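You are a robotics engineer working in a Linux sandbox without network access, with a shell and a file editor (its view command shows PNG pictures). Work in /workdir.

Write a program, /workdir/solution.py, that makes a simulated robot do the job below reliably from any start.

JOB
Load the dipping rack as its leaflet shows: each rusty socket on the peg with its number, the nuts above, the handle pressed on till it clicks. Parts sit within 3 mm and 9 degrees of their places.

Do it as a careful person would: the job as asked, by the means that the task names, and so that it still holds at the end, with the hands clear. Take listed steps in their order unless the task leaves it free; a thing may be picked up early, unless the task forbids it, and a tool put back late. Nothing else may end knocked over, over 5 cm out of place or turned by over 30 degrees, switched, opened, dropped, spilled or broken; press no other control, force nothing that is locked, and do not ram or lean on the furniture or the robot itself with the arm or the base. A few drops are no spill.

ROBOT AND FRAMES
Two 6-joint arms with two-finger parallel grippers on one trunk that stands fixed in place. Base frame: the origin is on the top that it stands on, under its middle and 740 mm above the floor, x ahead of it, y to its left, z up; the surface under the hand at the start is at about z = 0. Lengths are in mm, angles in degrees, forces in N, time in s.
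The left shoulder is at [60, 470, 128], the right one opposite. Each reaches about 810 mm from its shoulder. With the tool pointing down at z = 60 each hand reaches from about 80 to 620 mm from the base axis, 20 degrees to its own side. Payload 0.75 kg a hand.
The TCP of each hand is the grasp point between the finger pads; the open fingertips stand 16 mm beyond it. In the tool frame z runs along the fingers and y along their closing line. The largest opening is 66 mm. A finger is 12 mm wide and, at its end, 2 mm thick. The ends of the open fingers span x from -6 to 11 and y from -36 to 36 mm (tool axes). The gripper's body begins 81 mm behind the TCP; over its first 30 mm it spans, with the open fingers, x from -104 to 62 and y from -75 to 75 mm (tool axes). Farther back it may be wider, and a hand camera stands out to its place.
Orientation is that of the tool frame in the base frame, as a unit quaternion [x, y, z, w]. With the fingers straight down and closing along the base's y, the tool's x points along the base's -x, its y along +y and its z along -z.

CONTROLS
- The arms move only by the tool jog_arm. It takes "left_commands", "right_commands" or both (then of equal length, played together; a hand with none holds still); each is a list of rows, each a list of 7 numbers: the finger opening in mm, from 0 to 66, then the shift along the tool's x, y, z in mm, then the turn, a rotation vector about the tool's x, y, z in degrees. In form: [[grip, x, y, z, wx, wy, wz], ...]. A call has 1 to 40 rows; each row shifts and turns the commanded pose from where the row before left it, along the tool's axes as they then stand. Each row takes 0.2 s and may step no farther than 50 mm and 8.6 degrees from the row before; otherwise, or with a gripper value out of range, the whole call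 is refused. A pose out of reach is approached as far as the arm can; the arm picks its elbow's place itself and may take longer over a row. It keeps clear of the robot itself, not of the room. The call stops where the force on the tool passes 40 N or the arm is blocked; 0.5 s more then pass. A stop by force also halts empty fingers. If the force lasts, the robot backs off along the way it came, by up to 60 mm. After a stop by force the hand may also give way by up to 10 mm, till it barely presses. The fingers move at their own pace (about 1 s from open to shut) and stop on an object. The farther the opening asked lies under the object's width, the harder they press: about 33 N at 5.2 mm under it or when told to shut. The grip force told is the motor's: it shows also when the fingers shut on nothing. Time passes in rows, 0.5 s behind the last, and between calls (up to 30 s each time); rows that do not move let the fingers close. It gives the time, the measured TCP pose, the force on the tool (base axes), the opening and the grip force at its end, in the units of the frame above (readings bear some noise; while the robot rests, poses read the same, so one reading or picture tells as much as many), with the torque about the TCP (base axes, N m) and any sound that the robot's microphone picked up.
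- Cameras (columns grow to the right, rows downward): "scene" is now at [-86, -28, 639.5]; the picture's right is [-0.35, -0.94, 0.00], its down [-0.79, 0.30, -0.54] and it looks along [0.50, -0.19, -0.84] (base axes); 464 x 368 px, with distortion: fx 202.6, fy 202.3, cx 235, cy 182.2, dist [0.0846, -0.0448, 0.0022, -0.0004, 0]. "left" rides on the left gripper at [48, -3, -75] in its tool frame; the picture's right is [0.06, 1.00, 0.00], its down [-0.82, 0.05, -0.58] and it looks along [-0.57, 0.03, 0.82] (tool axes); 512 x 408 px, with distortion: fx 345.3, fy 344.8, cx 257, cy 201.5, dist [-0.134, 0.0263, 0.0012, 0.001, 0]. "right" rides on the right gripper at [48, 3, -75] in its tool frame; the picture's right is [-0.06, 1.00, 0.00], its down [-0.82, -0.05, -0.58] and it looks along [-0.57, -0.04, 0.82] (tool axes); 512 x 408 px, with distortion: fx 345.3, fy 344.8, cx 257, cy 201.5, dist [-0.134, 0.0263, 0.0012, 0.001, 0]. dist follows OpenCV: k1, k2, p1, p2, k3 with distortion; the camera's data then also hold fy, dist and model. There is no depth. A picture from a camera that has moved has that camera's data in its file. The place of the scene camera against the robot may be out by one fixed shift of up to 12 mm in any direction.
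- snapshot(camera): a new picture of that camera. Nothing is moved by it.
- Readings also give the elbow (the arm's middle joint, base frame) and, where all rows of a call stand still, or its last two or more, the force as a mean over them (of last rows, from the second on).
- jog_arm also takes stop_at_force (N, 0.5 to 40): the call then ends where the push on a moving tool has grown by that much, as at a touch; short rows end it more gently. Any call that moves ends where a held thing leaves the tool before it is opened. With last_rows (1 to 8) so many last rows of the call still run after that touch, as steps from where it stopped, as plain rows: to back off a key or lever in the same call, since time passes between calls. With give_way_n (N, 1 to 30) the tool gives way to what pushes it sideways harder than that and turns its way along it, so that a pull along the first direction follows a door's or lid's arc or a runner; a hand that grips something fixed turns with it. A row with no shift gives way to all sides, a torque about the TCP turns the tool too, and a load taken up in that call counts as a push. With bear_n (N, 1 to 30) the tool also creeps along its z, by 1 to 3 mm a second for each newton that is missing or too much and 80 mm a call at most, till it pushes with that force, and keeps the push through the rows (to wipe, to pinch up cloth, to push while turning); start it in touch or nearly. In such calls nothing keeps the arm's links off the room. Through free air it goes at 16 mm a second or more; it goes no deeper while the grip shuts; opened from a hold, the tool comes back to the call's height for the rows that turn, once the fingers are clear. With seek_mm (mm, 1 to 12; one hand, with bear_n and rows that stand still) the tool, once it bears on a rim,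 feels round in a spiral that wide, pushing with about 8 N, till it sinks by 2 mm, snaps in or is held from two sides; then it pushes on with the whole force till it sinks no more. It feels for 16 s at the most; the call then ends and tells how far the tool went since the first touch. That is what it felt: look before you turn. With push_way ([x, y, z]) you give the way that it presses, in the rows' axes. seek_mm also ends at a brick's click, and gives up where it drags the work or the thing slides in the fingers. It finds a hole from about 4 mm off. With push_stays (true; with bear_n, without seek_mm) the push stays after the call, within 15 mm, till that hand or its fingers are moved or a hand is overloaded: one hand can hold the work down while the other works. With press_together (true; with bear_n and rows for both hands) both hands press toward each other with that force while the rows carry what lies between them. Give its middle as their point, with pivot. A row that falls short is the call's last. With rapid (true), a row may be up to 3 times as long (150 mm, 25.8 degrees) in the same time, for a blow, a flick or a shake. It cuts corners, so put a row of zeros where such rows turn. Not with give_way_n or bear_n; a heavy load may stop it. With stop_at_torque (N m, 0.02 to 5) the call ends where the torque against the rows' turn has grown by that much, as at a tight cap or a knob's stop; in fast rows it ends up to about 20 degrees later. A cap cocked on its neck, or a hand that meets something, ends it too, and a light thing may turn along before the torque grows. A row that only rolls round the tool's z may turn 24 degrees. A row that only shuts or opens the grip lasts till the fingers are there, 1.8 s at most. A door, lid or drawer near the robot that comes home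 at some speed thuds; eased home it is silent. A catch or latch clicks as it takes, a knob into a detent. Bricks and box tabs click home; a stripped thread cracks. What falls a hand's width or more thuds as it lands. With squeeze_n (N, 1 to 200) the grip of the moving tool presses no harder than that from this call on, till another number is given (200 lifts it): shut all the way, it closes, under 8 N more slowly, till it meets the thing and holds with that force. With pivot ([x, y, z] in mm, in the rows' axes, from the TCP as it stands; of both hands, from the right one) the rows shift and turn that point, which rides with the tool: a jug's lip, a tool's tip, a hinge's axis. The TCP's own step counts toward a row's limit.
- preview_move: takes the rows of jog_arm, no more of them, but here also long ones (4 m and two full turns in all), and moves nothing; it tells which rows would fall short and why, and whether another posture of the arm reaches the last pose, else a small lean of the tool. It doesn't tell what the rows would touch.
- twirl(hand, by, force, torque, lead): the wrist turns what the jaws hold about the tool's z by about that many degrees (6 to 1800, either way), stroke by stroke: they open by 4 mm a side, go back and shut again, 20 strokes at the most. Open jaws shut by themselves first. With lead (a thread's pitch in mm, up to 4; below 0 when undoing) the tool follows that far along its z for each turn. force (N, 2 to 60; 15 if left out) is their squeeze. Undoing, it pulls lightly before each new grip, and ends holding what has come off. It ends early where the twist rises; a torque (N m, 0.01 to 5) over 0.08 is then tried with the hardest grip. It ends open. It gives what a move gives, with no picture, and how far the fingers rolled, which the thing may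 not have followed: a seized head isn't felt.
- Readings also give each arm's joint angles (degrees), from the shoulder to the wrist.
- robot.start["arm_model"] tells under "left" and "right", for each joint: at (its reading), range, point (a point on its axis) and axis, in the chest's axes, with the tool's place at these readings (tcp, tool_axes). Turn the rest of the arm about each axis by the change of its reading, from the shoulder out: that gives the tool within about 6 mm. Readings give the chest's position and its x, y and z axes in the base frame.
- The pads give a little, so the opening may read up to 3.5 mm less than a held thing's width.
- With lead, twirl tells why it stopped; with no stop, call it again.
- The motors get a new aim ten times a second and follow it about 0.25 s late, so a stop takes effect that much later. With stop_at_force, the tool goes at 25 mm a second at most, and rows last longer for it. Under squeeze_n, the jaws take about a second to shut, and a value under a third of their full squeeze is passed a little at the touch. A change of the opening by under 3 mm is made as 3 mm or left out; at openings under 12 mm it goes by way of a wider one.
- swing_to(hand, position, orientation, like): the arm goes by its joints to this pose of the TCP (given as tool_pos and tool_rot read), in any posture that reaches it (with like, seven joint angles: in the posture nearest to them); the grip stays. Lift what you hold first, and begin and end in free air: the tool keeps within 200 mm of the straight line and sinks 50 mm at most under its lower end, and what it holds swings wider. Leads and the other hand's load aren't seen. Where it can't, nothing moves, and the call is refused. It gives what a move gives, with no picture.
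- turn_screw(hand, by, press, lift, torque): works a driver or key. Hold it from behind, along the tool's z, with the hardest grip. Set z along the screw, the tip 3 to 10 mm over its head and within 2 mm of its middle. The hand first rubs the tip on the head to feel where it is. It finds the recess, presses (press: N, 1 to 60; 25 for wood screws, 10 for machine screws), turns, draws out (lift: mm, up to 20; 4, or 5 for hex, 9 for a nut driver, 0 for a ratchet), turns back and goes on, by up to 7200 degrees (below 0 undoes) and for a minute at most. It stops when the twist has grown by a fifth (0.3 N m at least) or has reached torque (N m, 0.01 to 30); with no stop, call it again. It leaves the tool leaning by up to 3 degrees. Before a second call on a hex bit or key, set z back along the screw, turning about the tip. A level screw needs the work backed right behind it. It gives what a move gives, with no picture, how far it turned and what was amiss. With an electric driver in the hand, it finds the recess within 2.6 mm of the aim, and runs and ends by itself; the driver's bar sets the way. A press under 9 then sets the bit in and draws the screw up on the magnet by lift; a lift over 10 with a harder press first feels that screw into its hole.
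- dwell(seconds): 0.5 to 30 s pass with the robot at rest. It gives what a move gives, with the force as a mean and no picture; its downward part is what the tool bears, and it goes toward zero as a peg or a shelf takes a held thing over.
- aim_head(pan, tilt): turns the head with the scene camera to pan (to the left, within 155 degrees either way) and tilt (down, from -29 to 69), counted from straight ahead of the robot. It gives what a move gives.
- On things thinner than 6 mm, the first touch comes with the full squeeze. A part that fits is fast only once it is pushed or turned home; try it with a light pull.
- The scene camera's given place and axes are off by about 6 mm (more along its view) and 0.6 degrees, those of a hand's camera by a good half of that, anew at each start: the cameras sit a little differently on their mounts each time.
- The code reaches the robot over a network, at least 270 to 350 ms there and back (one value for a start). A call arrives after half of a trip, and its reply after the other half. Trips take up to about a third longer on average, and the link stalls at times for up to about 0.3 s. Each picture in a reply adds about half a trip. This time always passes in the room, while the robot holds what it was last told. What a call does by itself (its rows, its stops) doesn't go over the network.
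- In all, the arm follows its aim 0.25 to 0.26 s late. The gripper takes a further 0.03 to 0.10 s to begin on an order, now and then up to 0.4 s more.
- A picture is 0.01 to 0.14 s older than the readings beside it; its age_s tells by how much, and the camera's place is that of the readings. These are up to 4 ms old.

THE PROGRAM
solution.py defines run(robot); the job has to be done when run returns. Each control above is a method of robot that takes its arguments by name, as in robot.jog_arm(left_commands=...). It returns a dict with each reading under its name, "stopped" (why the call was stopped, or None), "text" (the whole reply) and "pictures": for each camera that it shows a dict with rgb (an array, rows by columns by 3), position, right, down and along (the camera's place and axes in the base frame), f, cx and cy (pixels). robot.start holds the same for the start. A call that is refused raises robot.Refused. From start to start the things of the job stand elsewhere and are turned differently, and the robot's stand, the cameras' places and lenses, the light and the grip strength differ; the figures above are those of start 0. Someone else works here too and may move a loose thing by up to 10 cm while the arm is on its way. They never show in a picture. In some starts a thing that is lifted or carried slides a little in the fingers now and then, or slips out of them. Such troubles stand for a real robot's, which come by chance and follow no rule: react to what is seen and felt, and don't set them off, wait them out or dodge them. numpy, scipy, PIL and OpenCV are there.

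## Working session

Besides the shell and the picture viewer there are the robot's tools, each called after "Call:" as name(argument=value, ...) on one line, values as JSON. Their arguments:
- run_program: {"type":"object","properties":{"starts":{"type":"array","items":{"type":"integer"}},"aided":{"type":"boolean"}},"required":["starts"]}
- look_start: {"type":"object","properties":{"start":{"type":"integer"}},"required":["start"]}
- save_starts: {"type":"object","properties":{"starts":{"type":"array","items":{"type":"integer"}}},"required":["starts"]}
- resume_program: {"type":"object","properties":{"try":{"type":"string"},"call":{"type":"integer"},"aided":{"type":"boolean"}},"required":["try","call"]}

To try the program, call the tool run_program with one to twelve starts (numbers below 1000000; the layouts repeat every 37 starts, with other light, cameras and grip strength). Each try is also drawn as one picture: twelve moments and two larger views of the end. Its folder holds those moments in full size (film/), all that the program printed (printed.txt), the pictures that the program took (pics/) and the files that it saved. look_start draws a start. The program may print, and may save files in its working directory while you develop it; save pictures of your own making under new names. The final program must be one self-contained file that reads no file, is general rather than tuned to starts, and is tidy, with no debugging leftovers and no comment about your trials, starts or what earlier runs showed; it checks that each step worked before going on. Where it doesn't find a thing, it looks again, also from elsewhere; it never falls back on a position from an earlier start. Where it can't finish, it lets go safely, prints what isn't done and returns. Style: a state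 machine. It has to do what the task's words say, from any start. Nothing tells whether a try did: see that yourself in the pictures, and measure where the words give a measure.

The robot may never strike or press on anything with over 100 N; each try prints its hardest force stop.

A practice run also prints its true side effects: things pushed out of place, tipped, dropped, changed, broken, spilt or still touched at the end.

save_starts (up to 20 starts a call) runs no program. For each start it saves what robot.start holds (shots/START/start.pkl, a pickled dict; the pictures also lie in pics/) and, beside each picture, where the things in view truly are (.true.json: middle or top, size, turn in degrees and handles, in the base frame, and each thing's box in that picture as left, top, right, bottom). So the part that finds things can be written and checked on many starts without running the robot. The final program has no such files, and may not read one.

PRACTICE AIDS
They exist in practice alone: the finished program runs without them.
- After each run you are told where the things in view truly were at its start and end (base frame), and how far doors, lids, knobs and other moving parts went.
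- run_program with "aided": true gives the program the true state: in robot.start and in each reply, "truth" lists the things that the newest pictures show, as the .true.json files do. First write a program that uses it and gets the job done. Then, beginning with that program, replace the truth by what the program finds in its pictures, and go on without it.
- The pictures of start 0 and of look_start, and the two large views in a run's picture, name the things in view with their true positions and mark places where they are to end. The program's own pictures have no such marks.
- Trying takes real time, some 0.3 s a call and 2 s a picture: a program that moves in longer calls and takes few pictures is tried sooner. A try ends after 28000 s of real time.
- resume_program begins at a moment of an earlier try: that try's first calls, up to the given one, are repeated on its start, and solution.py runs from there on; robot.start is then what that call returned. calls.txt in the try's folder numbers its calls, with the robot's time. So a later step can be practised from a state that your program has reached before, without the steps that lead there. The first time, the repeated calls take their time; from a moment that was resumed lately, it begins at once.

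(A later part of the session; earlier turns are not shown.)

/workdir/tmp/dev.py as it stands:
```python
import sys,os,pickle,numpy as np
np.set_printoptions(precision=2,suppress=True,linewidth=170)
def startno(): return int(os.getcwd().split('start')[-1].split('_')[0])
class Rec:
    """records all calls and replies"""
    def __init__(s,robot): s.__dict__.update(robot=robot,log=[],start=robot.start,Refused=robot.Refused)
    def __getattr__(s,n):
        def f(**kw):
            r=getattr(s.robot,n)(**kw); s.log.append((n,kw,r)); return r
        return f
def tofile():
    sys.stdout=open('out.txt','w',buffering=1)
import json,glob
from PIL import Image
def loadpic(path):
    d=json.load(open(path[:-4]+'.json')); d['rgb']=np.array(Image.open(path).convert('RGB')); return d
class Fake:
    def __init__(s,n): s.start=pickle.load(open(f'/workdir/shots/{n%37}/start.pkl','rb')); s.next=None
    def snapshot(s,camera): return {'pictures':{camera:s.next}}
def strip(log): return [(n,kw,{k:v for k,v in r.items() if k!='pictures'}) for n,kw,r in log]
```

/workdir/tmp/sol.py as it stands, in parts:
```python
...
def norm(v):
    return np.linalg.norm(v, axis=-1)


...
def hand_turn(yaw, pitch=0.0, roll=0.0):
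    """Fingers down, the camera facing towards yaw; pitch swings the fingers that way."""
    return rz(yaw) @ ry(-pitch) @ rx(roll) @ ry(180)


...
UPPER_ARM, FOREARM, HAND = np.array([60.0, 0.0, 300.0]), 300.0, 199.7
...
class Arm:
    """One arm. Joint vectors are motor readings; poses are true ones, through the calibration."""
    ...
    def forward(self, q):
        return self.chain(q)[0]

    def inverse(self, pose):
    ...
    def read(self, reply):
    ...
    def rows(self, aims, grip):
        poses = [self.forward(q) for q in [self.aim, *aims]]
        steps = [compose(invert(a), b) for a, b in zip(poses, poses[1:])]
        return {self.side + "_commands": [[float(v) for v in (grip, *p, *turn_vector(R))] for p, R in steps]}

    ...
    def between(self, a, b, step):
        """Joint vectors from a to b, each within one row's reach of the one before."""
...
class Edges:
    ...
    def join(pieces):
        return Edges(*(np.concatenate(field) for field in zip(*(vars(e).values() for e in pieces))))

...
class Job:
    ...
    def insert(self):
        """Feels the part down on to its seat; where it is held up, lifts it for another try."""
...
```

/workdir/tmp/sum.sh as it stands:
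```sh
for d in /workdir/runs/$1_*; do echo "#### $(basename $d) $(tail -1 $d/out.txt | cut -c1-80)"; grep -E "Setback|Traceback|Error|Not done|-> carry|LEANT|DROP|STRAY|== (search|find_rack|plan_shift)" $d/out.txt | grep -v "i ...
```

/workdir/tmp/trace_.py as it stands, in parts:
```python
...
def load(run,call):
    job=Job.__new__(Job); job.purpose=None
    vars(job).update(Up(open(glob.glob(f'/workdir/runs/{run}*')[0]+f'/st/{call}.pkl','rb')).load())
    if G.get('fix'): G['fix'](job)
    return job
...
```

Call:
run_program(starts=[43,52,15,47,48,49,50,51,53,54,55,56])

```text
start 43: the program ran to its end; ended at 88 s after 30 calls; force stops 0; side effects: none; picture: runs/028_start43/film.png
truly, at the start (base frame, mm): rusty size twelve socket middle [420.0, -84.0, 13.0], turned 124.0 degrees; rusty size fourteen socket middle [72.0, -237.0, 14.0], turned 125.0 degrees; rusty size seventeen socket middle [163.0, -4.0, 15.0], turned -161.0 degrees; rusty size nineteen socket middle [131.0, -134.0, 16.0], turned -90.0 degrees; rusty size twenty-two socket middle [449.0, -278.0, 17.0], turned 4.0 degrees; rusty size twenty-four socket middle [212.0, 90.0, 18.0], turned 75.0 degrees; long grey tube middle [322.0, 50.0, 22.0], turned 153.0 degrees; blue peg deck middle [348.0, -407.0, 13.0], turned -89.0 degrees; big rusty nut middle [222.0, -555.0, 7.0], turned 119.0 degrees; big rusty nut middle [222.0, -463.0, 7.0], turned -88.0 degrees; big rusty nut middle [528.0, -432.0, 7.0], turned -36.0 degrees; big rusty nut middle [226.0, 4.0, 7.0], turned 172.0 degrees; big rusty nut middle [404.0, -511.0, 7.0], turned 166.0 degrees; big rusty nut middle [479.0, -188.0, 7.0], turned 172.0 degrees; short black collar middle [339.0, -52.0, 7.0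], turned -85.0 degrees; orange lifting handle middle [419.0, 73.0, 12.0], turned -16.0 degrees
truly, at the end (base frame, mm): rusty size twelve socket middle [420.0, -84.0, 13.0], turned 124.0 degrees; rusty size fourteen socket middle [72.0, -237.0, 14.0], turned 125.0 degrees; rusty size seventeen socket middle [163.0, -4.0, 15.0], turned -161.0 degrees; rusty size nineteen socket middle [131.0, -134.0, 16.0], turned -90.0 degrees; rusty size twenty-two socket middle [449.0, -278.0, 17.0], turned 4.0 degrees; rusty size twenty-four socket middle [212.0, 90.0, 18.0], turned 75.0 degrees; long grey tube middle [322.0, 50.0, 22.0], turned 153.0 degrees; blue peg deck middle [348.0, -407.0, 13.0], turned -89.0 degrees; big rusty nut middle [222.0, -555.0, 7.0], turned 119.0 degrees; big rusty nut middle [222.0, -463.0, 7.0], turned -88.0 degrees; big rusty nut middle [528.0, -432.0, 7.0], turned -36.0 degrees; big rusty nut middle [226.0, 4.0, 7.0], turned 172.0 degrees; big rusty nut middle [404.0, -511.0, 7.0], turned 166.0 degrees; big rusty nut middle [479.0, -188.0, 7.0], turned 172.0 degrees; short black collar middle [339.0, -52.0, 7.0], turned -85.0 degrees; orange lifting handle middle [419.0, 73.0, 12.0], turned -16.0 degrees

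start 52: the program ran to its end; ended at 1552 s after 1091 calls; force stops 0; side effects: none; picture: runs/028_start52/film.png
truly, at the start (base frame, mm): rusty size twelve socket middle [438.0, 151.0, 13.0], turned -104.0 degrees; rusty size fourteen socket middle [498.0, 59.0, 14.0], turned -89.0 degrees; rusty size seventeen socket middle [429.0, 69.0, 15.0], turned 134.0 degrees; rusty size nineteen socket middle [114.0, 154.0, 16.0], turned 60.0 degrees; rusty size twenty-two socket middle [477.0, 204.0, 17.0], turned -10.0 degrees; rusty size twenty-four socket middle [133.0, -59.0, 18.0], turned 157.0 degrees; long grey tube middle [492.0, -105.0, 22.0], turned -23.0 degrees; blue peg deck middle [410.0, -306.0, 13.0], turned -93.0 degrees; big rusty nut middle [134.0, -247.0, 7.0], turned -157.0 degrees; big rusty nut middle [293.0, -292.0, 7.0], turned -137.0 degrees; big rusty nut middle [304.0, -363.0, 7.0], turned -122.0 degrees; big rusty nut middle [137.0, 47.0, 7.0], turned 54.0 degrees; big rusty nut middle [454.0, -425.0, 7.0], turned 77.0 degrees; big rusty nut middle [179.0, -465.0, 7.0], turned 5.0 degrees; short black collar middle [293.0, 227.0, 7.0], turned 39.0 degrees; orange lifting handle middle [288.0, 102.0, 12.0], turned -154.0 degrees
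truly, at the end (base frame, mm): rusty size twelve socket middle [320.0, -52.0, 24.0], turned 90.0 degrees; rusty size fourteen socket middle [279.0, -76.0, 25.0], turned 150.0 degrees; rusty size seventeen socket middle [279.0, -124.0, 26.0], turned 30.0 degrees; rusty size nineteen socket middle [320.0, -147.0, 27.0], turned 90.0 degrees; rusty size twenty-two socket middle [362.0, -123.0, 28.0], turned -30.0 degrees; blue peg deck middle [320.0, -100.0, 68.0], turned -91.0 degrees; big rusty nut middle [279.0, -75.0, 67.0], turned 29.0 degrees; big rusty nut middle [362.0, -77.0, 67.0], turned 30.0 degrees; big rusty nut middle [278.0, -123.0, 67.0], turned -91.0 degrees; big rusty nut middle [320.0, -52.0, 67.0], turned -93.0 degrees; big rusty nut middle [319.0, -147.0, 67.0], turned -150.0 degrees; short black collar middle [320.0, -100.0, 87.0], turned 13.0 degrees; orange lifting handle middle [320.0, -100.0, 111.0], turned -91.0 degrees; grey middle plate middle [405.0, 371.0, 16.0], turned -90.0 degrees; short silver collar middle [343.0, 440.0, 6.0], turned -90.0 degrees; wing nut middle [265.0, 359.0, 9.0], turned -90.0 degrees

start 15: the program ran to its end; ended at 1488 s after 1012 calls; force stops 0; side effects: none; picture: runs/028_start15/film.png
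truly, at the start (base frame, mm): rusty size twelve socket middle [438.0, 151.0, 13.0], turned -104.0 degrees; rusty size fourteen socket middle [498.0, 59.0, 14.0], turned -89.0 degrees; rusty size seventeen socket middle [429.0, 69.0, 15.0], turned 134.0 degrees; rusty size nineteen socket middle [114.0, 154.0, 16.0], turned 60.0 degrees; rusty size twenty-two socket middle [477.0, 204.0, 17.0], turned -10.0 degrees; rusty size twenty-four socket middle [133.0, -59.0, 18.0], turned 157.0 degrees; long grey tube middle [492.0, -105.0, 22.0], turned -23.0 degrees; blue peg deck middle [410.0, -306.0, 13.0], turned -93.0 degrees; big rusty nut middle [134.0, -247.0, 7.0], turned -157.0 degrees; big rusty nut middle [293.0, -292.0, 7.0], turned -137.0 degrees; big rusty nut middle [304.0, -363.0, 7.0], turned -122.0 degrees; big rusty nut middle [137.0, 47.0, 7.0], turned 54.0 degrees; big rusty nut middle [454.0, -425.0, 7.0], turned 77.0 degrees; big rusty nut middle [179.0, -465.0, 7.0], turned 5.0 degrees; short black collar middle [293.0, 227.0, 7.0], turned 39.0 degrees; orange lifting handle middle [288.0, 102.0, 12.0], turned -154.0 degrees
truly, at the end (base frame, mm): rusty size twelve socket middle [319.0, -53.0, 24.0], turned 92.0 degrees; rusty size fourteen socket middle [278.0, -76.0, 25.0], turned 150.0 degrees; rusty size seventeen socket middle [278.0, -125.0, 26.0], turned 28.0 degrees; rusty size nineteen socket middle [319.0, -149.0, 27.0], turned 90.0 degrees; rusty size twenty-two socket middle [361.0, -124.0, 28.0], turned -30.0 degrees; blue peg deck middle [320.0, -100.0, 68.0], turned -90.0 degrees; big rusty nut middle [279.0, -76.0, 67.0], turned 151.0 degrees; big rusty nut middle [362.0, -77.0, 67.0], turned 30.0 degrees; big rusty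 nut middle [277.0, -124.0, 67.0], turned -91.0 degrees; big rusty nut middle [320.0, -53.0, 67.0], turned -90.0 degrees; big rusty nut middle [319.0, -149.0, 67.0], turned -151.0 degrees; short black collar middle [319.0, -100.0, 87.0], turned 26.0 degrees; orange lifting handle middle [320.0, -101.0, 111.0], turned 90.0 degrees; grey middle plate middle [405.0, 371.0, 16.0], turned -90.0 degrees; short silver collar middle [343.0, 440.0, 6.0], turned -90.0 degrees; wing nut middle [265.0, 359.0, 9.0], turned -90.0 degrees

start 47: the program ran to its end; ended at 1343 s after 885 calls; force stops 0; side effects: none; picture: runs/028_start47/film.png
truly, at the start (base frame, mm): rusty size twelve socket middle [160.0, 229.0, 13.0], turned -15.0 degrees; rusty size fourteen socket middle [363.0, 13.0, 14.0], turned -114.0 degrees; rusty size seventeen socket middle [317.0, 94.0, 15.0], turned -59.0 degrees; rusty size nineteen socket middle [407.0, 72.0, 16.0], turned -178.0 degrees; rusty size twenty-two socket middle [460.0, 175.0, 17.0], turned -116.0 degrees; rusty size twenty-four socket middle [213.0, 158.0, 18.0], turned -26.0 degrees; long grey tube middle [341.0, 154.0, 22.0], turned 40.0 degrees; blue peg deck middle [463.0, -399.0, 13.0], turned -126.0 degrees; big rusty nut middle [306.0, -319.0, 7.0], turned 9.0 degrees; big rusty nut middle [165.0, -253.0, 7.0], turned -7.0 degrees; big rusty nut middle [236.0, -357.0, 7.0], turned 60.0 degrees; big rusty nut middle [319.0, -380.0, 7.0], turned -136.0 degrees; big rusty nut middle [185.0, -74.0, 7.0], turned 86.0 degrees; big rusty nut middle [406.0, -260.0, 7.0], turned 78.0 degrees; short black collar middle [254.0, 78.0, 7.0], turned 152.0 degrees; orange lifting handle middle [457.0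, -102.0, 12.0], turned 145.0 degrees
truly, at the end (base frame, mm): rusty size twelve socket middle [320.0, -51.0, 24.0], turned -179.0 degrees; rusty size seventeen socket middle [279.0, -123.0, 26.0], turned -149.0 degrees; rusty size nineteen socket middle [321.0, -147.0, 27.0], turned -90.0 degrees; rusty size twenty-two socket middle [363.0, -123.0, 28.0], turned -119.0 degrees; long grey tube middle [321.0, -99.0, 33.0], turned -21.0 degrees; blue peg deck middle [321.0, -99.0, 68.0], turned -91.0 degrees; big rusty nut middle [278.0, -122.0, 67.0], turned 29.0 degrees; big rusty nut middle [279.0, -74.0, 67.0], turned 29.0 degrees; big rusty nut middle [321.0, -147.0, 67.0], turned 150.0 degrees; big rusty nut middle [363.0, -75.0, 67.0], turned -150.0 degrees; big rusty nut middle [321.0, -51.0, 67.0], turned -30.0 degrees; orange lifting handle middle [321.0, -99.0, 111.0], turned -92.0 degrees; grey middle plate middle [405.0, 370.0, 16.0], turned -90.0 degrees; short silver collar middle [343.0, 440.0, 6.0], turned -90.0 degrees; wing nut middle [265.0, 359.0, 9.0], turned -90.0 degrees; wing nut middle [265.0, 427.0, 9.0], turned -90.0 degrees

start 48: the program ran to its end; ended at 1176 s after 797 calls; force stops 0; side effects: none; picture: runs/028_start48/film.png
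truly, at the start (base frame, mm): rusty size twelve socket middle [320.0, 164.0, 13.0], turned -148.0 degrees; rusty size fourteen socket middle [389.0, 27.0, 14.0], turned -68.0 degrees; rusty size seventeen socket middle [430.0, 101.0, 15.0], turned -48.0 degrees; rusty size nineteen socket middle [424.0, -81.0, 16.0], turned -63.0 degrees; rusty size twenty-two socket middle [251.0, 130.0, 17.0], turned 18.0 degrees; rusty size twenty-four socket middle [331.0, 73.0, 18.0], turned -77.0 degrees; long grey tube middle [383.0, -331.0, 22.0], turned -77.0 degrees; blue peg deck middle [482.0, -497.0, 13.0], turned -163.0 degrees; big rusty nut middle [248.0, -401.0, 7.0], turned 173.0 degrees; big rusty nut middle [297.0, -436.0, 7.0], turned -155.0 degrees; big rusty nut middle [143.0, -264.0, 7.0], turned -58.0 degrees; big rusty nut middle [314.0, -48.0, 7.0], turned -9.0 degrees; big rusty nut middle [480.0, -332.0, 7.0], turned -101.0 degrees; big rusty nut middle [204.0, -333.0, 7.0], turned 170.0 degrees; short black collar middle [198.0, -166.0, 7.0], turned 32.0 degrees; orange lifting handle middle [80.0, -111.0, 12.0], turned -158.0 degrees
truly, at the end (base frame, mm): rusty size twelve socket middle [320.0, -152.0, 24.0], turned 90.0 degrees; rusty size fourteen socket middle [278.0, -176.0, 25.0], turned 150.0 degrees; rusty size seventeen socket middle [279.0, -224.0, 26.0], turned -149.0 degrees; rusty size nineteen socket middle [320.0, -248.0, 27.0], turned -90.0 degrees; rusty size twenty-two socket middle [362.0, -224.0, 28.0], turned 60.0 degrees; rusty size twenty-four socket middle [362.0, -176.0, 29.0], turned 30.0 degrees; long grey tube middle [320.0, -200.0, 33.0], turned -57.0 degrees; blue peg deck middle [320.0, -200.0, 68.0], turned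 -89.0 degrees; big rusty nut middle [320.0, -248.0, 67.0], turned -148.0 degrees; big rusty nut middle [362.0, -223.0, 67.0], turned -150.0 degrees; big rusty nut middle [278.0, -177.0, 67.0], turned 91.0 degrees; big rusty nut middle [361.0, -175.0, 67.0], turned 91.0 degrees; big rusty nut middle [279.0, -225.0, 67.0], turned -30.0 degrees; big rusty nut middle [318.0, -152.0, 67.0], turned 90.0 degrees; short black collar middle [320.0, -200.0, 87.0], turned 18.0 degrees; orange lifting handle middle [320.0, -200.0, 111.0], turned 89.0 degrees

start 49: the program ran to its end; ended at 1386 s after 1008 calls; force stops 0; side effects: none; picture: runs/028_start49/film.png
truly, at the start (base frame, mm): rusty size twelve socket middle [360.0, 172.0, 13.0], turned -50.0 degrees; rusty size fourteen socket middle [136.0, -210.0, 14.0], turned 142.0 degrees; rusty size seventeen socket middle [379.0, 90.0, 15.0], turned 70.0 degrees; rusty size nineteen socket middle [297.0, 150.0, 16.0], turned -174.0 degrees; rusty size twenty-two socket middle [179.0, -7.0, 17.0], turned -118.0 degrees; rusty size twenty-four socket middle [490.0, 180.0, 18.0], turned -81.0 degrees; long grey tube middle [153.0, -65.0, 22.0], turned -54.0 degrees; blue peg deck middle [360.0, -304.0, 13.0], turned -93.0 degrees; big rusty nut middle [187.0, -155.0, 7.0], turned 110.0 degrees; big rusty nut middle [502.0, -430.0, 7.0], turned 70.0 degrees; big rusty nut middle [189.0, -418.0, 7.0], turned 81.0 degrees; big rusty nut middle [434.0, -129.0, 7.0], turned 165.0 degrees; big rusty nut middle [223.0, -246.0, 7.0], turned 62.0 degrees; big rusty nut middle [471.0, -194.0, 7.0], turned -50.0 degrees; short black collar middle [323.0, 225.0, 7.0], turned 19.0 degrees; orange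 lifting handle middle [476.0, -1.0, 12.0], turned -28.0 degrees
truly, at the end (base frame, mm): rusty size fourteen socket middle [278.0, -76.0, 25.0], turned 60.0 degrees; rusty size seventeen socket middle [279.0, -124.0, 26.0], turned -60.0 degrees; rusty size nineteen socket middle [320.0, -148.0, 27.0], turned 180.0 degrees; rusty size twenty-two socket middle [362.0, -124.0, 28.0], turned -30.0 degrees; blue peg deck middle [320.0, -100.0, 68.0], turned -88.0 degrees; big rusty nut middle [318.0, -51.0, 67.0], turned -28.0 degrees; big rusty nut middle [322.0, -147.0, 67.0], turned 152.0 degrees; big rusty nut middle [361.0, -74.0, 67.0], turned -88.0 degrees; big rusty nut middle [277.0, -76.0, 67.0], turned 32.0 degrees; big rusty nut middle [279.0, -125.0, 67.0], turned 33.0 degrees; short black collar middle [320.0, -99.0, 87.0], turned 25.0 degrees; orange lifting handle middle [320.0, -100.0, 111.0], turned -88.0 degrees; grey middle plate middle [405.0, 370.0, 16.0], turned -90.0 degrees; short silver collar middle [343.0, 440.0, 6.0], turned -90.0 degrees; wing nut middle [265.0, 359.0, 9.0], turned -90.0 degrees; wing nut middle [265.0, 427.0, 9.0], turned -90.0 degrees

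start 50: the program ran to its end; ended at 1276 s after 914 calls; force stops 0; side effects: none; picture: runs/028_start50/film.png
truly, at the start (base frame, mm): rusty size twelve socket middle [159.0, 166.0, 13.0], turned -123.0 degrees; rusty size fourteen socket middle [151.0, 84.0, 14.0], turned 45.0 degrees; rusty size seventeen socket middle [371.0, 92.0, 15.0], turned 106.0 degrees; rusty size nineteen socket middle [138.0, -56.0, 16.0], turned 35.0 degrees; rusty size twenty-two socket middle [263.0, 194.0, 17.0], turned 138.0 degrees; rusty size twenty-four socket middle [111.0, 10.0, 18.0], turned 21.0 degrees; long grey tube middle [331.0, -17.0, 22.0], turned 127.0 degrees; blue peg deck middle [348.0, -321.0, 13.0], turned -85.0 degrees; big rusty nut middle [421.0, 34.0, 7.0], turned -29.0 degrees; big rusty nut middle [404.0, -471.0, 7.0], turned -41.0 degrees; big rusty nut middle [116.0, -337.0, 7.0], turned 157.0 degrees; big rusty nut middle [230.0, -339.0, 7.0], turned 42.0 degrees; big rusty nut middle [66.0, -215.0, 7.0], turned -95.0 degrees; big rusty nut middle [407.0, -75.0, 7.0], turned 59.0 degrees; short black collar middle [359.0, 34.0, 7.0], turned 10.0 degrees; orange lifting handle middle [90.0, -127.0, 12.0], turned -76.0 degrees
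truly, at the end (base frame, mm): rusty size twelve socket middle [270.0, -102.0, 24.0], turned 90.0 degrees; rusty size nineteen socket middle [270.0, -198.0, 27.0], turned 0.0 degrees; rusty size twenty-two socket middle [312.0, -174.0, 28.0], turned 150.0 degrees; rusty size twenty-four socket middle [312.0, -126.0, 29.0], turned -150.0 degrees; long grey tube middle [270.0, -150.0, 33.0], turned 139.0 degrees; blue peg deck middle [270.0, -150.0, 68.0], turned -31.0 degrees; big rusty nut middle [228.0, -173.0, 67.0], turned -30.0 degrees; big rusty nut middle [270.0, -198.0, 67.0], turned -150.0 degrees; big rusty nut middle [271.0, -102.0, 67.0], turned 90.0 degrees; big rusty nut middle [229.0, -126.0, 67.0], turned 149.0 degrees; big rusty nut middle [312.0, -127.0, 67.0], turned -151.0 degrees; short black collar middle [270.0, -150.0, 87.0], turned 20.0 degrees; orange lifting handle middle [270.0, -150.0, 111.0], turned -90.0 degrees; grey middle plate middle [355.0, 321.0, 16.0], turned -90.0 degrees; short silver collar middle [293.0, 390.0, 6.0], turned -90.0 degrees; batten rest middle [400.0, 333.0, 7.0], turned -90.0 degrees

start 51: the program ran to its end; ended at 1366 s after 1017 calls; force stops 0; side effects: none; picture: runs/028_start51/film.png
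truly, at the start (base frame, mm): rusty size twelve socket middle [192.0, 92.0, 13.0], turned 38.0 degrees; rusty size fourteen socket middle [168.0, 260.0, 14.0], turned 50.0 degrees; rusty size seventeen socket middle [217.0, 31.0, 15.0], turned -2.0 degrees; rusty size nineteen socket middle [389.0, 149.0, 16.0], turned 26.0 degrees; rusty size twenty-two socket middle [376.0, 48.0, 17.0], turned -61.0 degrees; rusty size twenty-four socket middle [251.0, 138.0, 18.0], turned -26.0 degrees; long grey tube middle [496.0, -45.0, 22.0], turned -10.0 degrees; blue peg deck middle [390.0, -321.0, 13.0], turned -97.0 degrees; big rusty nut middle [342.0, -464.0, 7.0], turned 136.0 degrees; big rusty nut middle [196.0, -85.0, 7.0], turned -12.0 degrees; big rusty nut middle [257.0, -248.0, 7.0], turned 115.0 degrees; big rusty nut middle [113.0, -348.0, 7.0], turned 9.0 degrees; big rusty nut middle [149.0, -265.0, 7.0], turned -8.0 degrees; big rusty nut middle [284.0, -305.0, 7.0], turned -5.0 degrees; short black collar middle [472.0, 29.0, 7.0], turned 78.0 degrees; orange lifting handle middle [135.0, -163.0, 12.0], turned -136.0 degrees
truly, at the end (base frame, mm): rusty size twelve socket middle [320.0, -52.0, 24.0], turned -89.0 degrees; rusty size fourteen socket middle [279.0, -76.0, 25.0], turned -120.0 degrees; rusty size nineteen socket middle [320.0, -148.0, 27.0], turned -1.0 degrees; rusty size twenty-two socket middle [361.0, -124.0, 28.0], turned -30.0 degrees; blue peg deck middle [320.0, -100.0, 68.0], turned -90.0 degrees; big rusty nut middle [361.0, -76.0, 67.0], turned 90.0 degrees; big rusty nut middle [321.0, -52.0, 67.0], turned 30.0 degrees; big rusty nut middle [319.0, -147.0, 67.0], turned 29.0 degrees; big rusty nut middle [278.0, -123.0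, 67.0], turned -150.0 degrees; big rusty nut middle [278.0, -75.0, 67.0], turned -30.0 degrees; short black collar middle [320.0, -100.0, 87.0], turned 38.0 degrees; orange lifting handle middle [320.0, -100.0, 111.0], turned -90.0 degrees; grey middle plate middle [405.0, 370.0, 16.0], turned -90.0 degrees; short silver collar middle [343.0, 440.0, 6.0], turned -90.0 degrees; wing nut middle [265.0, 359.0, 9.0], turned -90.0 degrees; wing nut middle [265.0, 427.0, 9.0], turned -90.0 degrees

start 53: the program ran to its end; ended at 1415 s after 1104 calls; force stops 0; side effects: none; picture: runs/028_start53/film.png
truly, at the start (base frame, mm): rusty size twelve socket middle [354.0, 93.0, 13.0], turned -117.0 degrees; rusty size fourteen socket middle [412.0, 142.0, 14.0], turned 30.0 degrees; rusty size seventeen socket middle [491.0, 0.0, 15.0], turned -115.0 degrees; rusty size nineteen socket middle [160.0, -50.0, 16.0], turned 154.0 degrees; rusty size twenty-two socket middle [281.0, 140.0, 17.0], turned -39.0 degrees; rusty size twenty-four socket middle [309.0, 27.0, 18.0], turned 6.0 degrees; long grey tube middle [444.0, -157.0, 22.0], turned 43.0 degrees; blue peg deck middle [496.0, -384.0, 13.0], turned 16.0 degrees; big rusty nut middle [359.0, -230.0, 7.0], turned -21.0 degrees; big rusty nut middle [182.0, -208.0, 7.0], turned -99.0 degrees; big rusty nut middle [209.0, -404.0, 7.0], turned 125.0 degrees; big rusty nut middle [48.0, -188.0, 7.0], turned -100.0 degrees; big rusty nut middle [154.0, -317.0, 7.0], turned 131.0 degrees; big rusty nut middle [446.0, -94.0, 7.0], turned 38.0 degrees; short black collar middle [467.0, 158.0, 7.0], turned -88.0 degrees; orange lifting handle middle [427.0, 72.0, 12.0], turned -112.0 degrees
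truly, at the end (base frame, mm): rusty size twelve socket middle [320.0, -52.0, 24.0], turned 89.0 degrees; rusty size fourteen socket middle [279.0, -76.0, 25.0], turned -30.0 degrees; rusty size seventeen socket middle [278.0, -124.0, 26.0], turned -150.0 degrees; rusty size nineteen socket middle [320.0, -148.0, 27.0], turned 179.0 degrees; rusty size twenty-two socket middle [361.0, -124.0, 28.0], turned -30.0 degrees; blue peg deck middle [320.0, -100.0, 68.0], turned 31.0 degrees; big rusty nut middle [319.0, -52.0, 67.0], turned -150.0 degrees; big rusty nut middle [278.0, -76.0, 67.0], turned -149.0 degrees; big rusty nut middle [361.0, -124.0, 67.0], turned -150.0 degrees; big rusty nut middle [321.0, -147.0, 67.0], turned -89.0 degrees; big rusty nut middle [278.0, -124.0, 67.0], turned 152.0 degrees; big rusty nut middle [361.0, -75.0, 67.0], turned -149.0 degrees; short black collar middle [319.0, -100.0, 87.0], turned -147.0 degrees; orange lifting handle middle [320.0, -100.0, 111.0], turned 90.0 degrees; grey middle plate middle [405.0, 371.0, 16.0], turned -90.0 degrees; short silver collar middle [343.0, 440.0, 6.0], turned -90.0 degrees

start 54: the program ran to its end; ended at 1252 s after 875 calls; force stops 0; side effects: none; picture: runs/028_start54/film.png
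truly, at the start (base frame, mm): rusty size twelve socket middle [459.0, -22.0, 13.0], turned 89.0 degrees; rusty size fourteen socket middle [464.0, -161.0, 14.0], turned -138.0 degrees; rusty size seventeen socket middle [178.0, 123.0, 15.0], turned -4.0 degrees; rusty size nineteen socket middle [226.0, 68.0, 16.0], turned 150.0 degrees; rusty size twenty-two socket middle [284.0, 175.0, 17.0], turned 145.0 degrees; rusty size twenty-four socket middle [464.0, -82.0, 18.0], turned 35.0 degrees; long grey tube middle [352.0, 108.0, 22.0], turned -37.0 degrees; blue peg deck middle [442.0, -281.0, 13.0], turned -89.0 degrees; big rusty nut middle [145.0, -52.0, 7.0], turned 154.0 degrees; big rusty nut middle [117.0, -235.0, 7.0], turned 137.0 degrees; big rusty nut middle [306.0, -430.0, 7.0], turned 156.0 degrees; big rusty nut middle [197.0, -211.0, 7.0], turned 119.0 degrees; big rusty nut middle [450.0, -448.0, 7.0], turned -160.0 degrees; big rusty nut middle [167.0, -334.0, 7.0], turned -174.0 degrees; short black collar middle [398.0, 69.0, 7.0], turned -74.0 degrees; orange lifting handle middle [302.0, -327.0, 12.0], turned -69.0 degrees
truly, at the end (base frame, mm): rusty size twelve socket middle [320.0, -52.0, 24.0], turned 3.0 degrees; rusty size nineteen socket middle [320.0, -148.0, 27.0], turned 179.0 degrees; rusty size twenty-two socket middle [362.0, -124.0, 28.0], turned 150.0 degrees; rusty size twenty-four socket middle [362.0, -76.0, 29.0], turned -150.0 degrees; long grey tube middle [320.0, -100.0, 33.0], turned -81.0 degrees; blue peg deck middle [320.0, -100.0, 68.0], turned -29.0 degrees; big rusty nut middle [319.0, -52.0, 67.0], turned 31.0 degrees; big rusty nut middle [278.0, -76.0, 67.0], turned 32.0 degrees; big rusty nut middle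 [321.0, -147.0, 67.0], turned -88.0 degrees; big rusty nut middle [361.0, -74.0, 67.0], turned -149.0 degrees; big rusty nut middle [279.0, -124.0, 67.0], turned -149.0 degrees; short black collar middle [320.0, -99.0, 87.0], turned 113.0 degrees; orange lifting handle middle [320.0, -100.0, 111.0], turned -89.0 degrees; grey middle plate middle [405.0, 370.0, 16.0], turned -90.0 degrees; short silver collar middle [343.0, 440.0, 6.0], turned -90.0 degrees; wing nut middle [265.0, 359.0, 9.0], turned -90.0 degrees

start 55: the program ran to its end; ended at 1309 s after 929 calls; force stops 0; side effects: none; picture: runs/028_start55/film.png
truly, at the start (base frame, mm): rusty size twelve socket middle [269.0, -231.0, 13.0], turned 112.0 degrees; rusty size fourteen socket middle [188.0, 239.0, 14.0], turned 96.0 degrees; rusty size seventeen socket middle [238.0, 242.0, 15.0], turned -65.0 degrees; rusty size nineteen socket middle [406.0, 34.0, 16.0], turned 60.0 degrees; rusty size twenty-two socket middle [117.0, -20.0, 17.0], turned -81.0 degrees; rusty size twenty-four socket middle [136.0, 77.0, 18.0], turned 117.0 degrees; long grey tube middle [423.0, 89.0, 22.0], turned 175.0 degrees; blue peg deck middle [372.0, -268.0, 13.0], turned -94.0 degrees; big rusty nut middle [109.0, -164.0, 7.0], turned 41.0 degrees; big rusty nut middle [458.0, -377.0, 7.0], turned 59.0 degrees; big rusty nut middle [73.0, -235.0, 7.0], turned -108.0 degrees; big rusty nut middle [411.0, -113.0, 7.0], turned 52.0 degrees; big rusty nut middle [233.0, -424.0, 7.0], turned -62.0 degrees; big rusty nut middle [218.0, -303.0, 7.0], turned -120.0 degrees; short black collar middle [210.0, 82.0, 7.0], turned 49.0 degrees; orange lifting handle middle [301.0, 138.0, 12.0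], turned -171.0 degrees
truly, at the end (base frame, mm): rusty size fourteen socket middle [228.0, -77.0, 25.0], turned -30.0 degrees; rusty size twenty-four socket middle [312.0, -76.0, 29.0], turned -150.0 degrees; blue peg deck middle [270.0, -100.0, 68.0], turned -91.0 degrees; big rusty nut middle [271.0, -52.0, 67.0], turned -151.0 degrees; big rusty nut middle [228.0, -123.0, 67.0], turned 88.0 degrees; big rusty nut middle [312.0, -76.0, 67.0], turned -149.0 degrees; big rusty nut middle [269.0, -149.0, 67.0], turned 30.0 degrees; big rusty nut middle [229.0, -76.0, 67.0], turned -32.0 degrees; short black collar middle [270.0, -101.0, 87.0], turned 6.0 degrees; orange lifting handle middle [270.0, -100.0, 111.0], turned -90.0 degrees; grey middle plate middle [355.0, 371.0, 16.0], turned -90.0 degrees; batten rest middle [400.0, 383.0, 7.0], turned -90.0 degrees; short silver collar middle [293.0, 440.0, 6.0], turned -90.0 degrees; red cover plate middle [445.0, 383.0, 17.0], turned -90.0 degrees; short silver collar middle [293.0, 495.0, 6.0], turned -90.0 degrees; wing nut middle [215.0, 359.0, 9.0], turned -90.0 degrees

start 56: the program ran to its end; ended at 1582 s after 1214 calls; force stops 0; side effects: none; picture: runs/028_start56/film.png
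truly, at the start (base frame, mm): rusty size twelve socket middle [250.0, 75.0, 13.0], turned -28.0 degrees; rusty size fourteen socket middle [313.0, 255.0, 14.0], turned -155.0 degrees; rusty size seventeen socket middle [477.0, 170.0, 15.0], turned 34.0 degrees; rusty size nineteen socket middle [298.0, 146.0, 16.0], turned -13.0 degrees; rusty size twenty-two socket middle [416.0, 234.0, 17.0], turned 35.0 degrees; rusty size twenty-four socket middle [142.0, 232.0, 18.0], turned 152.0 degrees; long grey tube middle [197.0, -2.0, 22.0], turned 173.0 degrees; blue peg deck middle [422.0, -275.0, 13.0], turned -8.0 degrees; big rusty nut middle [455.0, -38.0, 7.0], turned -57.0 degrees; big rusty nut middle [130.0, -177.0, 7.0], turned 163.0 degrees; big rusty nut middle [251.0, 18.0, 7.0], turned 159.0 degrees; big rusty nut middle [239.0, -441.0, 7.0], turned -68.0 degrees; big rusty nut middle [133.0, -242.0, 7.0], turned -47.0 degrees; big rusty nut middle [252.0, -232.0, 7.0], turned -144.0 degrees; short black collar middle [498.0, 35.0, 7.0], turned 7.0 degrees; orange lifting handle middle [434.0, 107.0, 12.0], turned 35.0 degrees
truly, at the end (base frame, mm): rusty size twelve socket middle [320.0, -52.0, 24.0], turned -178.0 degrees; rusty size fourteen socket middle [279.0, -76.0, 25.0], turned 59.0 degrees; rusty size nineteen socket middle [320.0, -148.0, 27.0], turned 0.0 degrees; rusty size twenty-two socket middle [362.0, -123.0, 28.0], turned 60.0 degrees; blue peg deck middle [320.0, -100.0, 68.0], turned 30.0 degrees; big rusty nut middle [278.0, -76.0, 67.0], turned -151.0 degrees; big rusty nut middle [279.0, -123.0, 67.0], turned 150.0 degrees; big rusty nut middle [362.0, -76.0, 67.0], turned -91.0 degrees; big rusty nut middle [319.0,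 -147.0, 67.0], turned -31.0 degrees; big rusty nut middle [320.0, -51.0, 67.0], turned 90.0 degrees; orange lifting handle middle [320.0, -100.0, 111.0], turned 90.0 degrees; grey middle plate middle [405.0, 370.0, 16.0], turned -90.0 degrees; short silver collar middle [343.0, 440.0, 6.0], turned -90.0 degrees; wing nut middle [265.0, 359.0, 9.0], turned -90.0 degrees; batten rest middle [450.0, 383.0, 7.0], turned -90.0 degrees; wing nut middle [265.0, 427.0, 9.0], turned -90.0 degrees
```

```bash
cd /workdir; head -24 runs/028_start43/out.txt | cut -c1-200; cd tmp; python - <<'E'
import pickle
st,log=pickle.load(open('/workdir/runs/028_start43/log.pkl','rb'))
for n,kw,r in log[:5]:
    print(n,{k:(len(v) if n=='jog_arm' else v) for k,v in kw.items()}); print(r if isinstance(r,str) else {k:v for k,v in r.items() if k.startswith(('left_joint','left_tool_pos','stopped','left hand'))})
E
bash sum.sh 028 120 | grep -v plan_shift | sed -n '1,200p' | grep -v "left arm stopped" | head -90
```

```text
[0] == locate  t 0.0 cpu 0
[1] == calibrate  t 1.6 cpu 0
Setback: the left arm stopped: stopped in row 14 (left hand): the arm was blocked; the commanded pose is now the measured one
[2] == recover  t 5.7 cpu 1
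[2] == locate  t 5.7 cpu 1
Setback: the left arm stopped: stopped in row 14 (left hand): the arm was blocked; the commanded pose is now the measured one
[5] == recover  t 13.9 cpu 1
[5] == locate  t 13.9 cpu 1
Setback: the left arm stopped: stopped in row 14 (left hand): the arm was blocked; the commanded pose is now the measured one
[7] == recover  t 19.9 cpu 1
[7] == locate  t 19.9 cpu 1
Setback: the left arm stopped: stopped in row 14 (left hand): the arm was blocked; the commanded pose is now the measured one
[9] == recover  t 26.0 cpu 1
[9] == locate  t 26.0 cpu 1
Setback: the left arm stopped: stopped in row 14 (left hand): the arm was blocked; the commanded pose is now the measured one
[11] == recover  t 32.1 cpu 1
[11] == locate  t 32.1 cpu 1
Setback: the left arm stopped: stopped in row 14 (left hand): the arm was blocked; the commanded pose is now the measured one
[13] == recover  t 38.2 cpu 1
[13] == locate  t 38.2 cpu 1
Setback: the left arm stopped: stopped in row 14 (left hand): the arm was blocked; the commanded pose is now the measured one
[15] == recover  t 44.3 cpu 1
[15] == locate  t 44.3 cpu 1
Setback: the left arm stopped: stopped in row 14 (left hand): the arm was blocked; the commanded pose is now the measured one
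swing_to {'hand': 'left', 'position': [277.95024432089696, 11.460530823027918, 199.43650527503956], 'like': [64.61198269432296, 33.91262205919935, 0.0, 45.42643986256709, -0.08932090225054887, 101.89247537736426, 64.3432546304197], 'orientation': [0.0021925331389437363, 0.9999395536087917, 0.010027620445172285, -0.003940654170631427]}
{'stopped': None, 'left_tool_pos': [285.2, -4.5, 203.6], 'left_joint angles': [64.6, 56.3, 0.0, 1.9, 0.0, 125.4, 64.3]}
jog_arm {'left_commands': 14}
{'stopped': 'stopped in row 14 (left hand): the arm was blocked; the commanded pose is now the measured one', 'left_tool_pos': [545.8, 301.4, 237.9], 'left_joint angles': [19.1, 52.9, 0.0, 1.2, 0.1, 127.1, 0.0], 'stopped in row 14 (left hand)': 'the arm was blocked; the commanded pose is now the measured one'}
swing_to {'hand': 'left', 'position': [517.1754813994025, 311.28986733386853, 221.61344311432728], 'like': [19.109686055711563, 27.853123092625296, 0.0, 51.396139223417265, 0.08654254678901054, 101.89985781970802, 0.0350115246540566], 'orientation': [0.16582817444153888, 0.9861033979955063, 0.0009373410685042091, -0.010011314340476387]}
{'stopped': None, 'left_tool_pos': [547.9, 300.7, 230.3], 'left_joint angles': [19.1, 53.4, 0.0, 1.9, 0.1, 126.6, 0.0]}
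jog_arm {'right_commands': 6}
{'stopped': None, 'left_tool_pos': [547.9, 300.7, 230.3], 'left_joint angles': [19.1, 53.4, 0.0, 1.8, 0.1, 126.7, 0.0]}
jog_arm {'left_commands': 14}
{'stopped': 'stopped in row 14 (left hand): the arm was blocked; the commanded pose is now the measured one', 'left_tool_pos': [549.3, 302.5, 225.8], 'left_joint angles': [18.9, 54.0, 0.0, 1.7, 0.1, 126.7, -0.4], 'stopped in row 14 (left hand)': 'the arm was blocked; the commanded pose is now the measured one'}
#### 028_start15 The rack is loaded.
Setback: the right arm stopped: stopped in row 8 (right hand): the held thing left the tool; the commanded pose is now t
[631] == search nut t 910.1 cpu 45
#### 028_start43 Not done: all parts
Not done: all parts
#### 028_start47 The rack is loaded.
[170] == search socket 24 t 263.4 cpu 26
[325]   -> carry [ 6.1 11.2 25.3] [array([2.85, 5.85, 0.  ])]
#### 028_start48 The rack is loaded.
#### 028_start49 The rack is loaded.
Setback: the right arm stopped: stopped in row 6 (right hand): the held thing left the tool; the commanded pose is now t
Setback: the nut does not sit in its place
[707] == search nut t 947.2 cpu 52
[958]   -> carry [-3.5  1.4 26.2] [array([ 0.55, -0.31,  0.  ])]
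[970]   -> carry [-1.6 -0.4 25.6] [array([-0.64,  0.87,  0.  ])]
#### 028_start50 The rack is loaded.
[295]   -> carry [ 1.2  2.  26.9] [array([0.31, 0.53, 0.  ])]
[513]   -> carry [ 0.3  1.  23.3] [array([0.37, 0.44, 0.  ])]
#### 028_start51 The rack is loaded.
Setback: the right arm stopped: it fell short
[986]   -> carry [-0.3  1.4 28.2] [array([-0.16,  0.07,  0.  ])]
[995]   -> carry [ 0.2  1.1 26. ] [array([ 1.16, -0.13,  0.  ])]
#### 028_start52 The rack is loaded.
Setback: the right arm stopped: stopped in row 6 (right hand): the held thing left the tool; the commanded pose is now t
[926] == search handle t 1313.8 cpu 58
[1016]   -> carry [ 2.1  0.5 26.3] [array([ 0.58, -0.89,  0.  ])]
[1025]   -> carry [ 0.3 -0.1 26.8] [array([ 0.03, -0.79,  0.  ])]
[1034]   -> carry [-0.7  1.4 26.6] [array([0.43, 0.55, 0.  ])]
[1044]   -> carry [-0.4  1.4 26.7] [array([-0.41,  1.78,  0.  ])]
[1052]   -> carry [-0.6  0.4 24.3] [array([-0.68, -0.  ,  0.  ])]
[1061]   -> carry [ 0.3 -1.3 26.5] [array([ 0.37, -0.9 ,  0.  ])]
#### 028_start53 The rack is loaded.
Setback: the socket 24 is not where it was
Setback: the socket 24 is not where it was
[328]   -> carry [ 1.3  3.6 22.2] [array([0.16, 0.77, 0.  ])]
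Setback: the right arm stopped: stopped in row 8 (right hand): the held thing left the tool; the commanded pose is now t
[436] == search socket 14 t 545.0 cpu 38
[1062]   -> carry [-0.   0.6 25. ] [array([0.85, 0.16, 0.  ])]
[1070]   -> carry [ 0.5 -0.1 23.1] [array([-0.63,  0.48,  0.  ])]
[1081]   -> carry [ 0.9  0.1 24.7] [array([0.29, 0.44, 0.  ])]
#### 028_start54 The rack is loaded.
[353]   -> carry [ 0.1  0.7 22.7] [array([0.11, 0.39, 0.  ])]
[365]   -> carry [ 1.   1.2 22.8] [array([1.39, 1.21, 0.  ])]
[437]   -> carry [-0.7 -0.7 25.5] [array([ 0.31, -0.68,  0.  ])]
[819]   -> carry [ 0.8  0.8 24.8] [array([1.35, 1.1 , 0.  ])]
[830]   -> carry [-0.1  0.9 25.3] [array([-0.15,  0.44,  0.  ])]
[839]   -> carry [ 0.4 -0.2 26.1] [array([ 0.43, -0.29,  0.  ])]
#### 028_start55 The rack is loaded.
Setback: the socket 19 is not where it was
[373]   -> carry [-0.4  0.7 27.1] [array([0.38, 0.44, 0.  ])]
Setback: the right arm stopped: stopped in row 1 (right hand): the held thing left the tool; the commanded pose is now t
Setback: the nut does not sit in its place
[607] == search nut t 849.4 cpu 47
#### 028_start56 The rack is loaded.
[1133]   -> carry [-0.6 -0.2 21.5] [array([ 0.01, -0.7 ,  0.  ])]
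[1142]   -> carry [-0.8  1.6 24.5] [array([0.45, 0.76, 0.  ])]
[1152]   -> carry [-0.4  0.3 25.9] [array([-0.07, -0.01,  0.  ])]
[1163]   -> carry [-1.   1.2 25. ] [array([-1.11,  0.7 ,  0.  ])]
[1173]   -> carry [ 1.7  0.1 25.7] [array([1.61, 0.16, 0.  ])]
```

```bash
cd /workdir/tmp; python - <<'E'
import pickle
st,log=pickle.load(open('/workdir/runs/028_start43/log.pkl','rb'))
for i in (0,2): print('\n'.join(l for l in log[i][2]['text'].split('\n') if not l.startswith(('right','chest'))));print()
E
```

```text
clock: 1.6
left_tool_pos: [285.2, -4.5, 203.6]
left_tool_rot: [0.002, 1.0, 0.028, -0.013]
left_wrist_force: [2.9, -6.3, 4.6]
left_torque: [-0.18, -0.07, 0.03]
left_finger_gap: 66.0
left_grip_force: 0.0
left_joint angles: [64.6, 56.3, 0.0, 1.9, 0.0, 125.4, 64.3]
left_elbow: [181.0, 215.1, 245.2]
head pan, tilt: [-18.0, 54.6]

clock: 7.7
left_tool_pos: [547.9, 300.7, 230.3]
left_tool_rot: [0.166, 0.986, 0.002, -0.016]
left_wrist_force: [5.6, -1.6, 4.4]
left_torque: [-0.07, -0.14, -0.03]
left_finger_gap: 66.0
left_grip_force: 0.1
left_joint angles: [19.1, 53.4, 0.0, 1.9, 0.1, 126.6, 0.0]
left_elbow: [321.1, 379.0, 259.0]
head pan, tilt: [-18.0, 54.6]
stops so far: 1
```

```bash
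cd /workdir; cat > solution.py <<'E'
import sys,re; sys.path.insert(0,'/workdir/tmp')
from dev import *
from sol import *
def run(robot):
    tofile()
    arm=Arm(robot,'left')
    def show(t,r): print(t,r['clock'],r['left_tool_pos'],r['left_joint angles'],r['stopped'],[ (k,v) for k,v in r.items() if 'reach' in k]); arm.read(r)
    def swing(q):
        p,R=arm.forward(q); print('swing',p.round(),q.round())
        try: show('swung',robot.swing_to(hand='left',position=p.tolist(),like=np.insert(q,2,0).tolist(),orientation=Rotation.from_matrix(R).as_quat().tolist())); arm.aim=q
        except robot.Refused as e: print(e)
    q0=arm.q.copy()
    park=arm.inverse((np.array([350,380,210.]),hand_turn(-20)))
    swing(park)
    show('still',robot.jog_arm(**arm.rows([arm.aim]*2,66)))
    print(arm.aim-arm.q)
    show('jog',robot.jog_arm(**arm.rows(arm.between(arm.aim,arm.aim+[0,-5,10,0,0,0],30),66)))
E
```

```text
(no output)
```

Call:
run_program(starts=[43])

```text
start 43: the program ran to its end; ended at 6 s after 3 calls; force stops 0; side effects: none; picture: runs/029_start43/film.png
truly, at the start (base frame, mm): rusty size twelve socket middle [420.0, -84.0, 13.0], turned 124.0 degrees; rusty size fourteen socket middle [72.0, -237.0, 14.0], turned 125.0 degrees; rusty size seventeen socket middle [163.0, -4.0, 15.0], turned -161.0 degrees; rusty size nineteen socket middle [131.0, -134.0, 16.0], turned -90.0 degrees; rusty size twenty-two socket middle [449.0, -278.0, 17.0], turned 4.0 degrees; rusty size twenty-four socket middle [212.0, 90.0, 18.0], turned 75.0 degrees; long grey tube middle [322.0, 50.0, 22.0], turned 153.0 degrees; blue peg deck middle [348.0, -407.0, 13.0], turned -89.0 degrees; big rusty nut middle [222.0, -555.0, 7.0], turned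 119.0 degrees; big rusty nut middle [222.0, -463.0, 7.0], turned -88.0 degrees; big rusty nut middle [528.0, -432.0, 7.0], turned -36.0 degrees; big rusty nut middle [226.0, 4.0, 7.0], turned 172.0 degrees; big rusty nut middle [404.0, -511.0, 7.0], turned 166.0 degrees; big rusty nut middle [479.0, -188.0, 7.0], turned 172.0 degrees; short black collar middle [339.0, -52.0, 7.0], turned -85.0 degrees; orange lifting handle middle [419.0, 73.0, 12.0], turned -16.0 degrees
truly, at the end (base frame, mm): rusty size twelve socket middle [420.0, -84.0, 13.0], turned 124.0 degrees; rusty size fourteen socket middle [72.0, -237.0, 14.0], turned 125.0 degrees; rusty size seventeen socket middle [163.0, -4.0, 15.0], turned -161.0 degrees; rusty size nineteen socket middle [131.0, -134.0, 16.0], turned -90.0 degrees; rusty size twenty-two socket middle [449.0, -278.0, 17.0], turned 4.0 degrees; rusty size twenty-four socket middle [212.0, 90.0, 18.0], turned 75.0 degrees; long grey tube middle [322.0, 50.0, 22.0], turned 153.0 degrees; blue peg deck middle [348.0, -407.0, 13.0], turned -89.0 degrees; big rusty nut middle [222.0, -555.0, 7.0], turned 119.0 degrees; big rusty nut middle [222.0, -463.0, 7.0], turned -88.0 degrees; big rusty nut middle [528.0, -432.0, 7.0], turned -36.0 degrees; big rusty nut middle [226.0, 4.0, 7.0], turned 172.0 degrees; big rusty nut middle [404.0, -511.0, 7.0], turned 166.0 degrees; big rusty nut middle [479.0, -188.0, 7.0], turned 172.0 degrees; short black collar middle [339.0, -52.0, 7.0], turned -85.0 degrees; orange lifting handle middle [419.0, 73.0, 12.0], turned -16.0 degrees
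```

```bash
cd /workdir; cat runs/029_start43/out.txt; cat > solution.py <<'E'
import sys,re; sys.path.insert(0,'/workdir/tmp')
from dev import *
from sol import *
def run(robot):
    tofile()
    arm=Arm(robot,'left')
    def show(t,r): print(t,r['clock'],r['left_tool_pos'],r['left_joint angles'],r['stopped'],[ (k,v) for k,v in r.items() if 'reach' in k]); arm.read(r)
    p,R=arm.forward(arm.q); w=p-R[:,2]*HAND-arm.shoulder; w=R.T@w/norm(w)
    for k in range(3):
        show('out',robot.jog_arm(left_commands=[[66,*map(float,w*5),0,0,0]]*4))
    for k in range(3):
        show('in',robot.jog_arm(left_commands=[[66,*map(float,-w*2),0,0,0]]*4))
E
```

```text
swing [350. 380. 210.] [ 17. -10. 105.   0.  85.  -3.]
swung 2.8 [541.0, 296.4, 250.4] [19.8, 51.5, 0.0, 1.2, 0.0, 127.1, 1.1] None []
still 4.5 [541.0, 296.3, 250.3] [19.8, 51.5, 0.0, 1.2, 0.0, 127.1, 1.1] stopped in row 2 (left hand): the arm was blocked; the commanded pose is now the measured one []
[ -2.64 -51.57  83.04   0.07 -31.13  -3.97]
jog 5.5 [541.0, 296.3, 250.2] [19.8, 51.5, 0.0, 1.2, 0.0, 127.1, 1.1] None [('left hand out of reach, approached as far as the arm can', 'row 1 (row 1: joint 3, 5 at its end (1 is at the shoulder); short by 27.0 mm and 3.0 degrees)')]
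```

Call:
run_program(starts=[43])

```text
start 43: the program ran to its end; ended at 8 s after 6 calls; force stops 0; side effects: none; picture: runs/030_start43/film.png
truly, at the start (base frame, mm): rusty size twelve socket middle [420.0, -84.0, 13.0], turned 124.0 degrees; rusty size fourteen socket middle [72.0, -237.0, 14.0], turned 125.0 degrees; rusty size seventeen socket middle [163.0, -4.0, 15.0], turned -161.0 degrees; rusty size nineteen socket middle [131.0, -134.0, 16.0], turned -90.0 degrees; rusty size twenty-two socket middle [449.0, -278.0, 17.0], turned 4.0 degrees; rusty size twenty-four socket middle [212.0, 90.0, 18.0], turned 75.0 degrees; long grey tube middle [322.0, 50.0, 22.0], turned 153.0 degrees; blue peg deck middle [348.0, -407.0, 13.0], turned -89.0 degrees; big rusty nut middle [222.0, -555.0, 7.0], turned 119.0 degrees; big rusty nut middle [222.0, -463.0, 7.0], turned -88.0 degrees; big rusty nut middle [528.0, -432.0, 7.0], turned -36.0 degrees; big rusty nut middle [226.0, 4.0, 7.0], turned 172.0 degrees; big rusty nut middle [404.0, -511.0, 7.0], turned 166.0 degrees; big rusty nut middle [479.0, -188.0, 7.0], turned 172.0 degrees; short black collar middle [339.0, -52.0, 7.0], turned -85.0 degrees; orange lifting handle middle [419.0, 73.0, 12.0], turned -16.0 degrees
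truly, at the end (base frame, mm): rusty size twelve socket middle [420.0, -84.0, 13.0], turned 124.0 degrees; rusty size fourteen socket middle [72.0, -237.0, 14.0], turned 125.0 degrees; rusty size seventeen socket middle [163.0, -4.0, 15.0], turned -161.0 degrees; rusty size nineteen socket middle [131.0, -134.0, 16.0], turned -90.0 degrees; rusty size twenty-two socket middle [449.0, -278.0, 17.0], turned 4.0 degrees; rusty size twenty-four socket middle [212.0, 90.0, 18.0], turned 75.0 degrees; long grey tube middle [322.0, 50.0, 22.0], turned 153.0 degrees; blue peg deck middle [348.0, -407.0, 13.0], turned -89.0 degrees; big rusty nut middle [222.0, -555.0, 7.0], turned 119.0 degrees; big rusty nut middle [222.0, -463.0, 7.0], turned -88.0 degrees; big rusty nut middle [528.0, -432.0, 7.0], turned -36.0 degrees; big rusty nut middle [226.0, 4.0, 7.0], turned 172.0 degrees; big rusty nut middle [404.0, -511.0, 7.0], turned 166.0 degrees; big rusty nut middle [479.0, -188.0, 7.0], turned 172.0 degrees; short black collar middle [339.0, -52.0, 7.0], turned -85.0 degrees; orange lifting handle middle [419.0, 73.0, 12.0], turned -16.0 degrees
```

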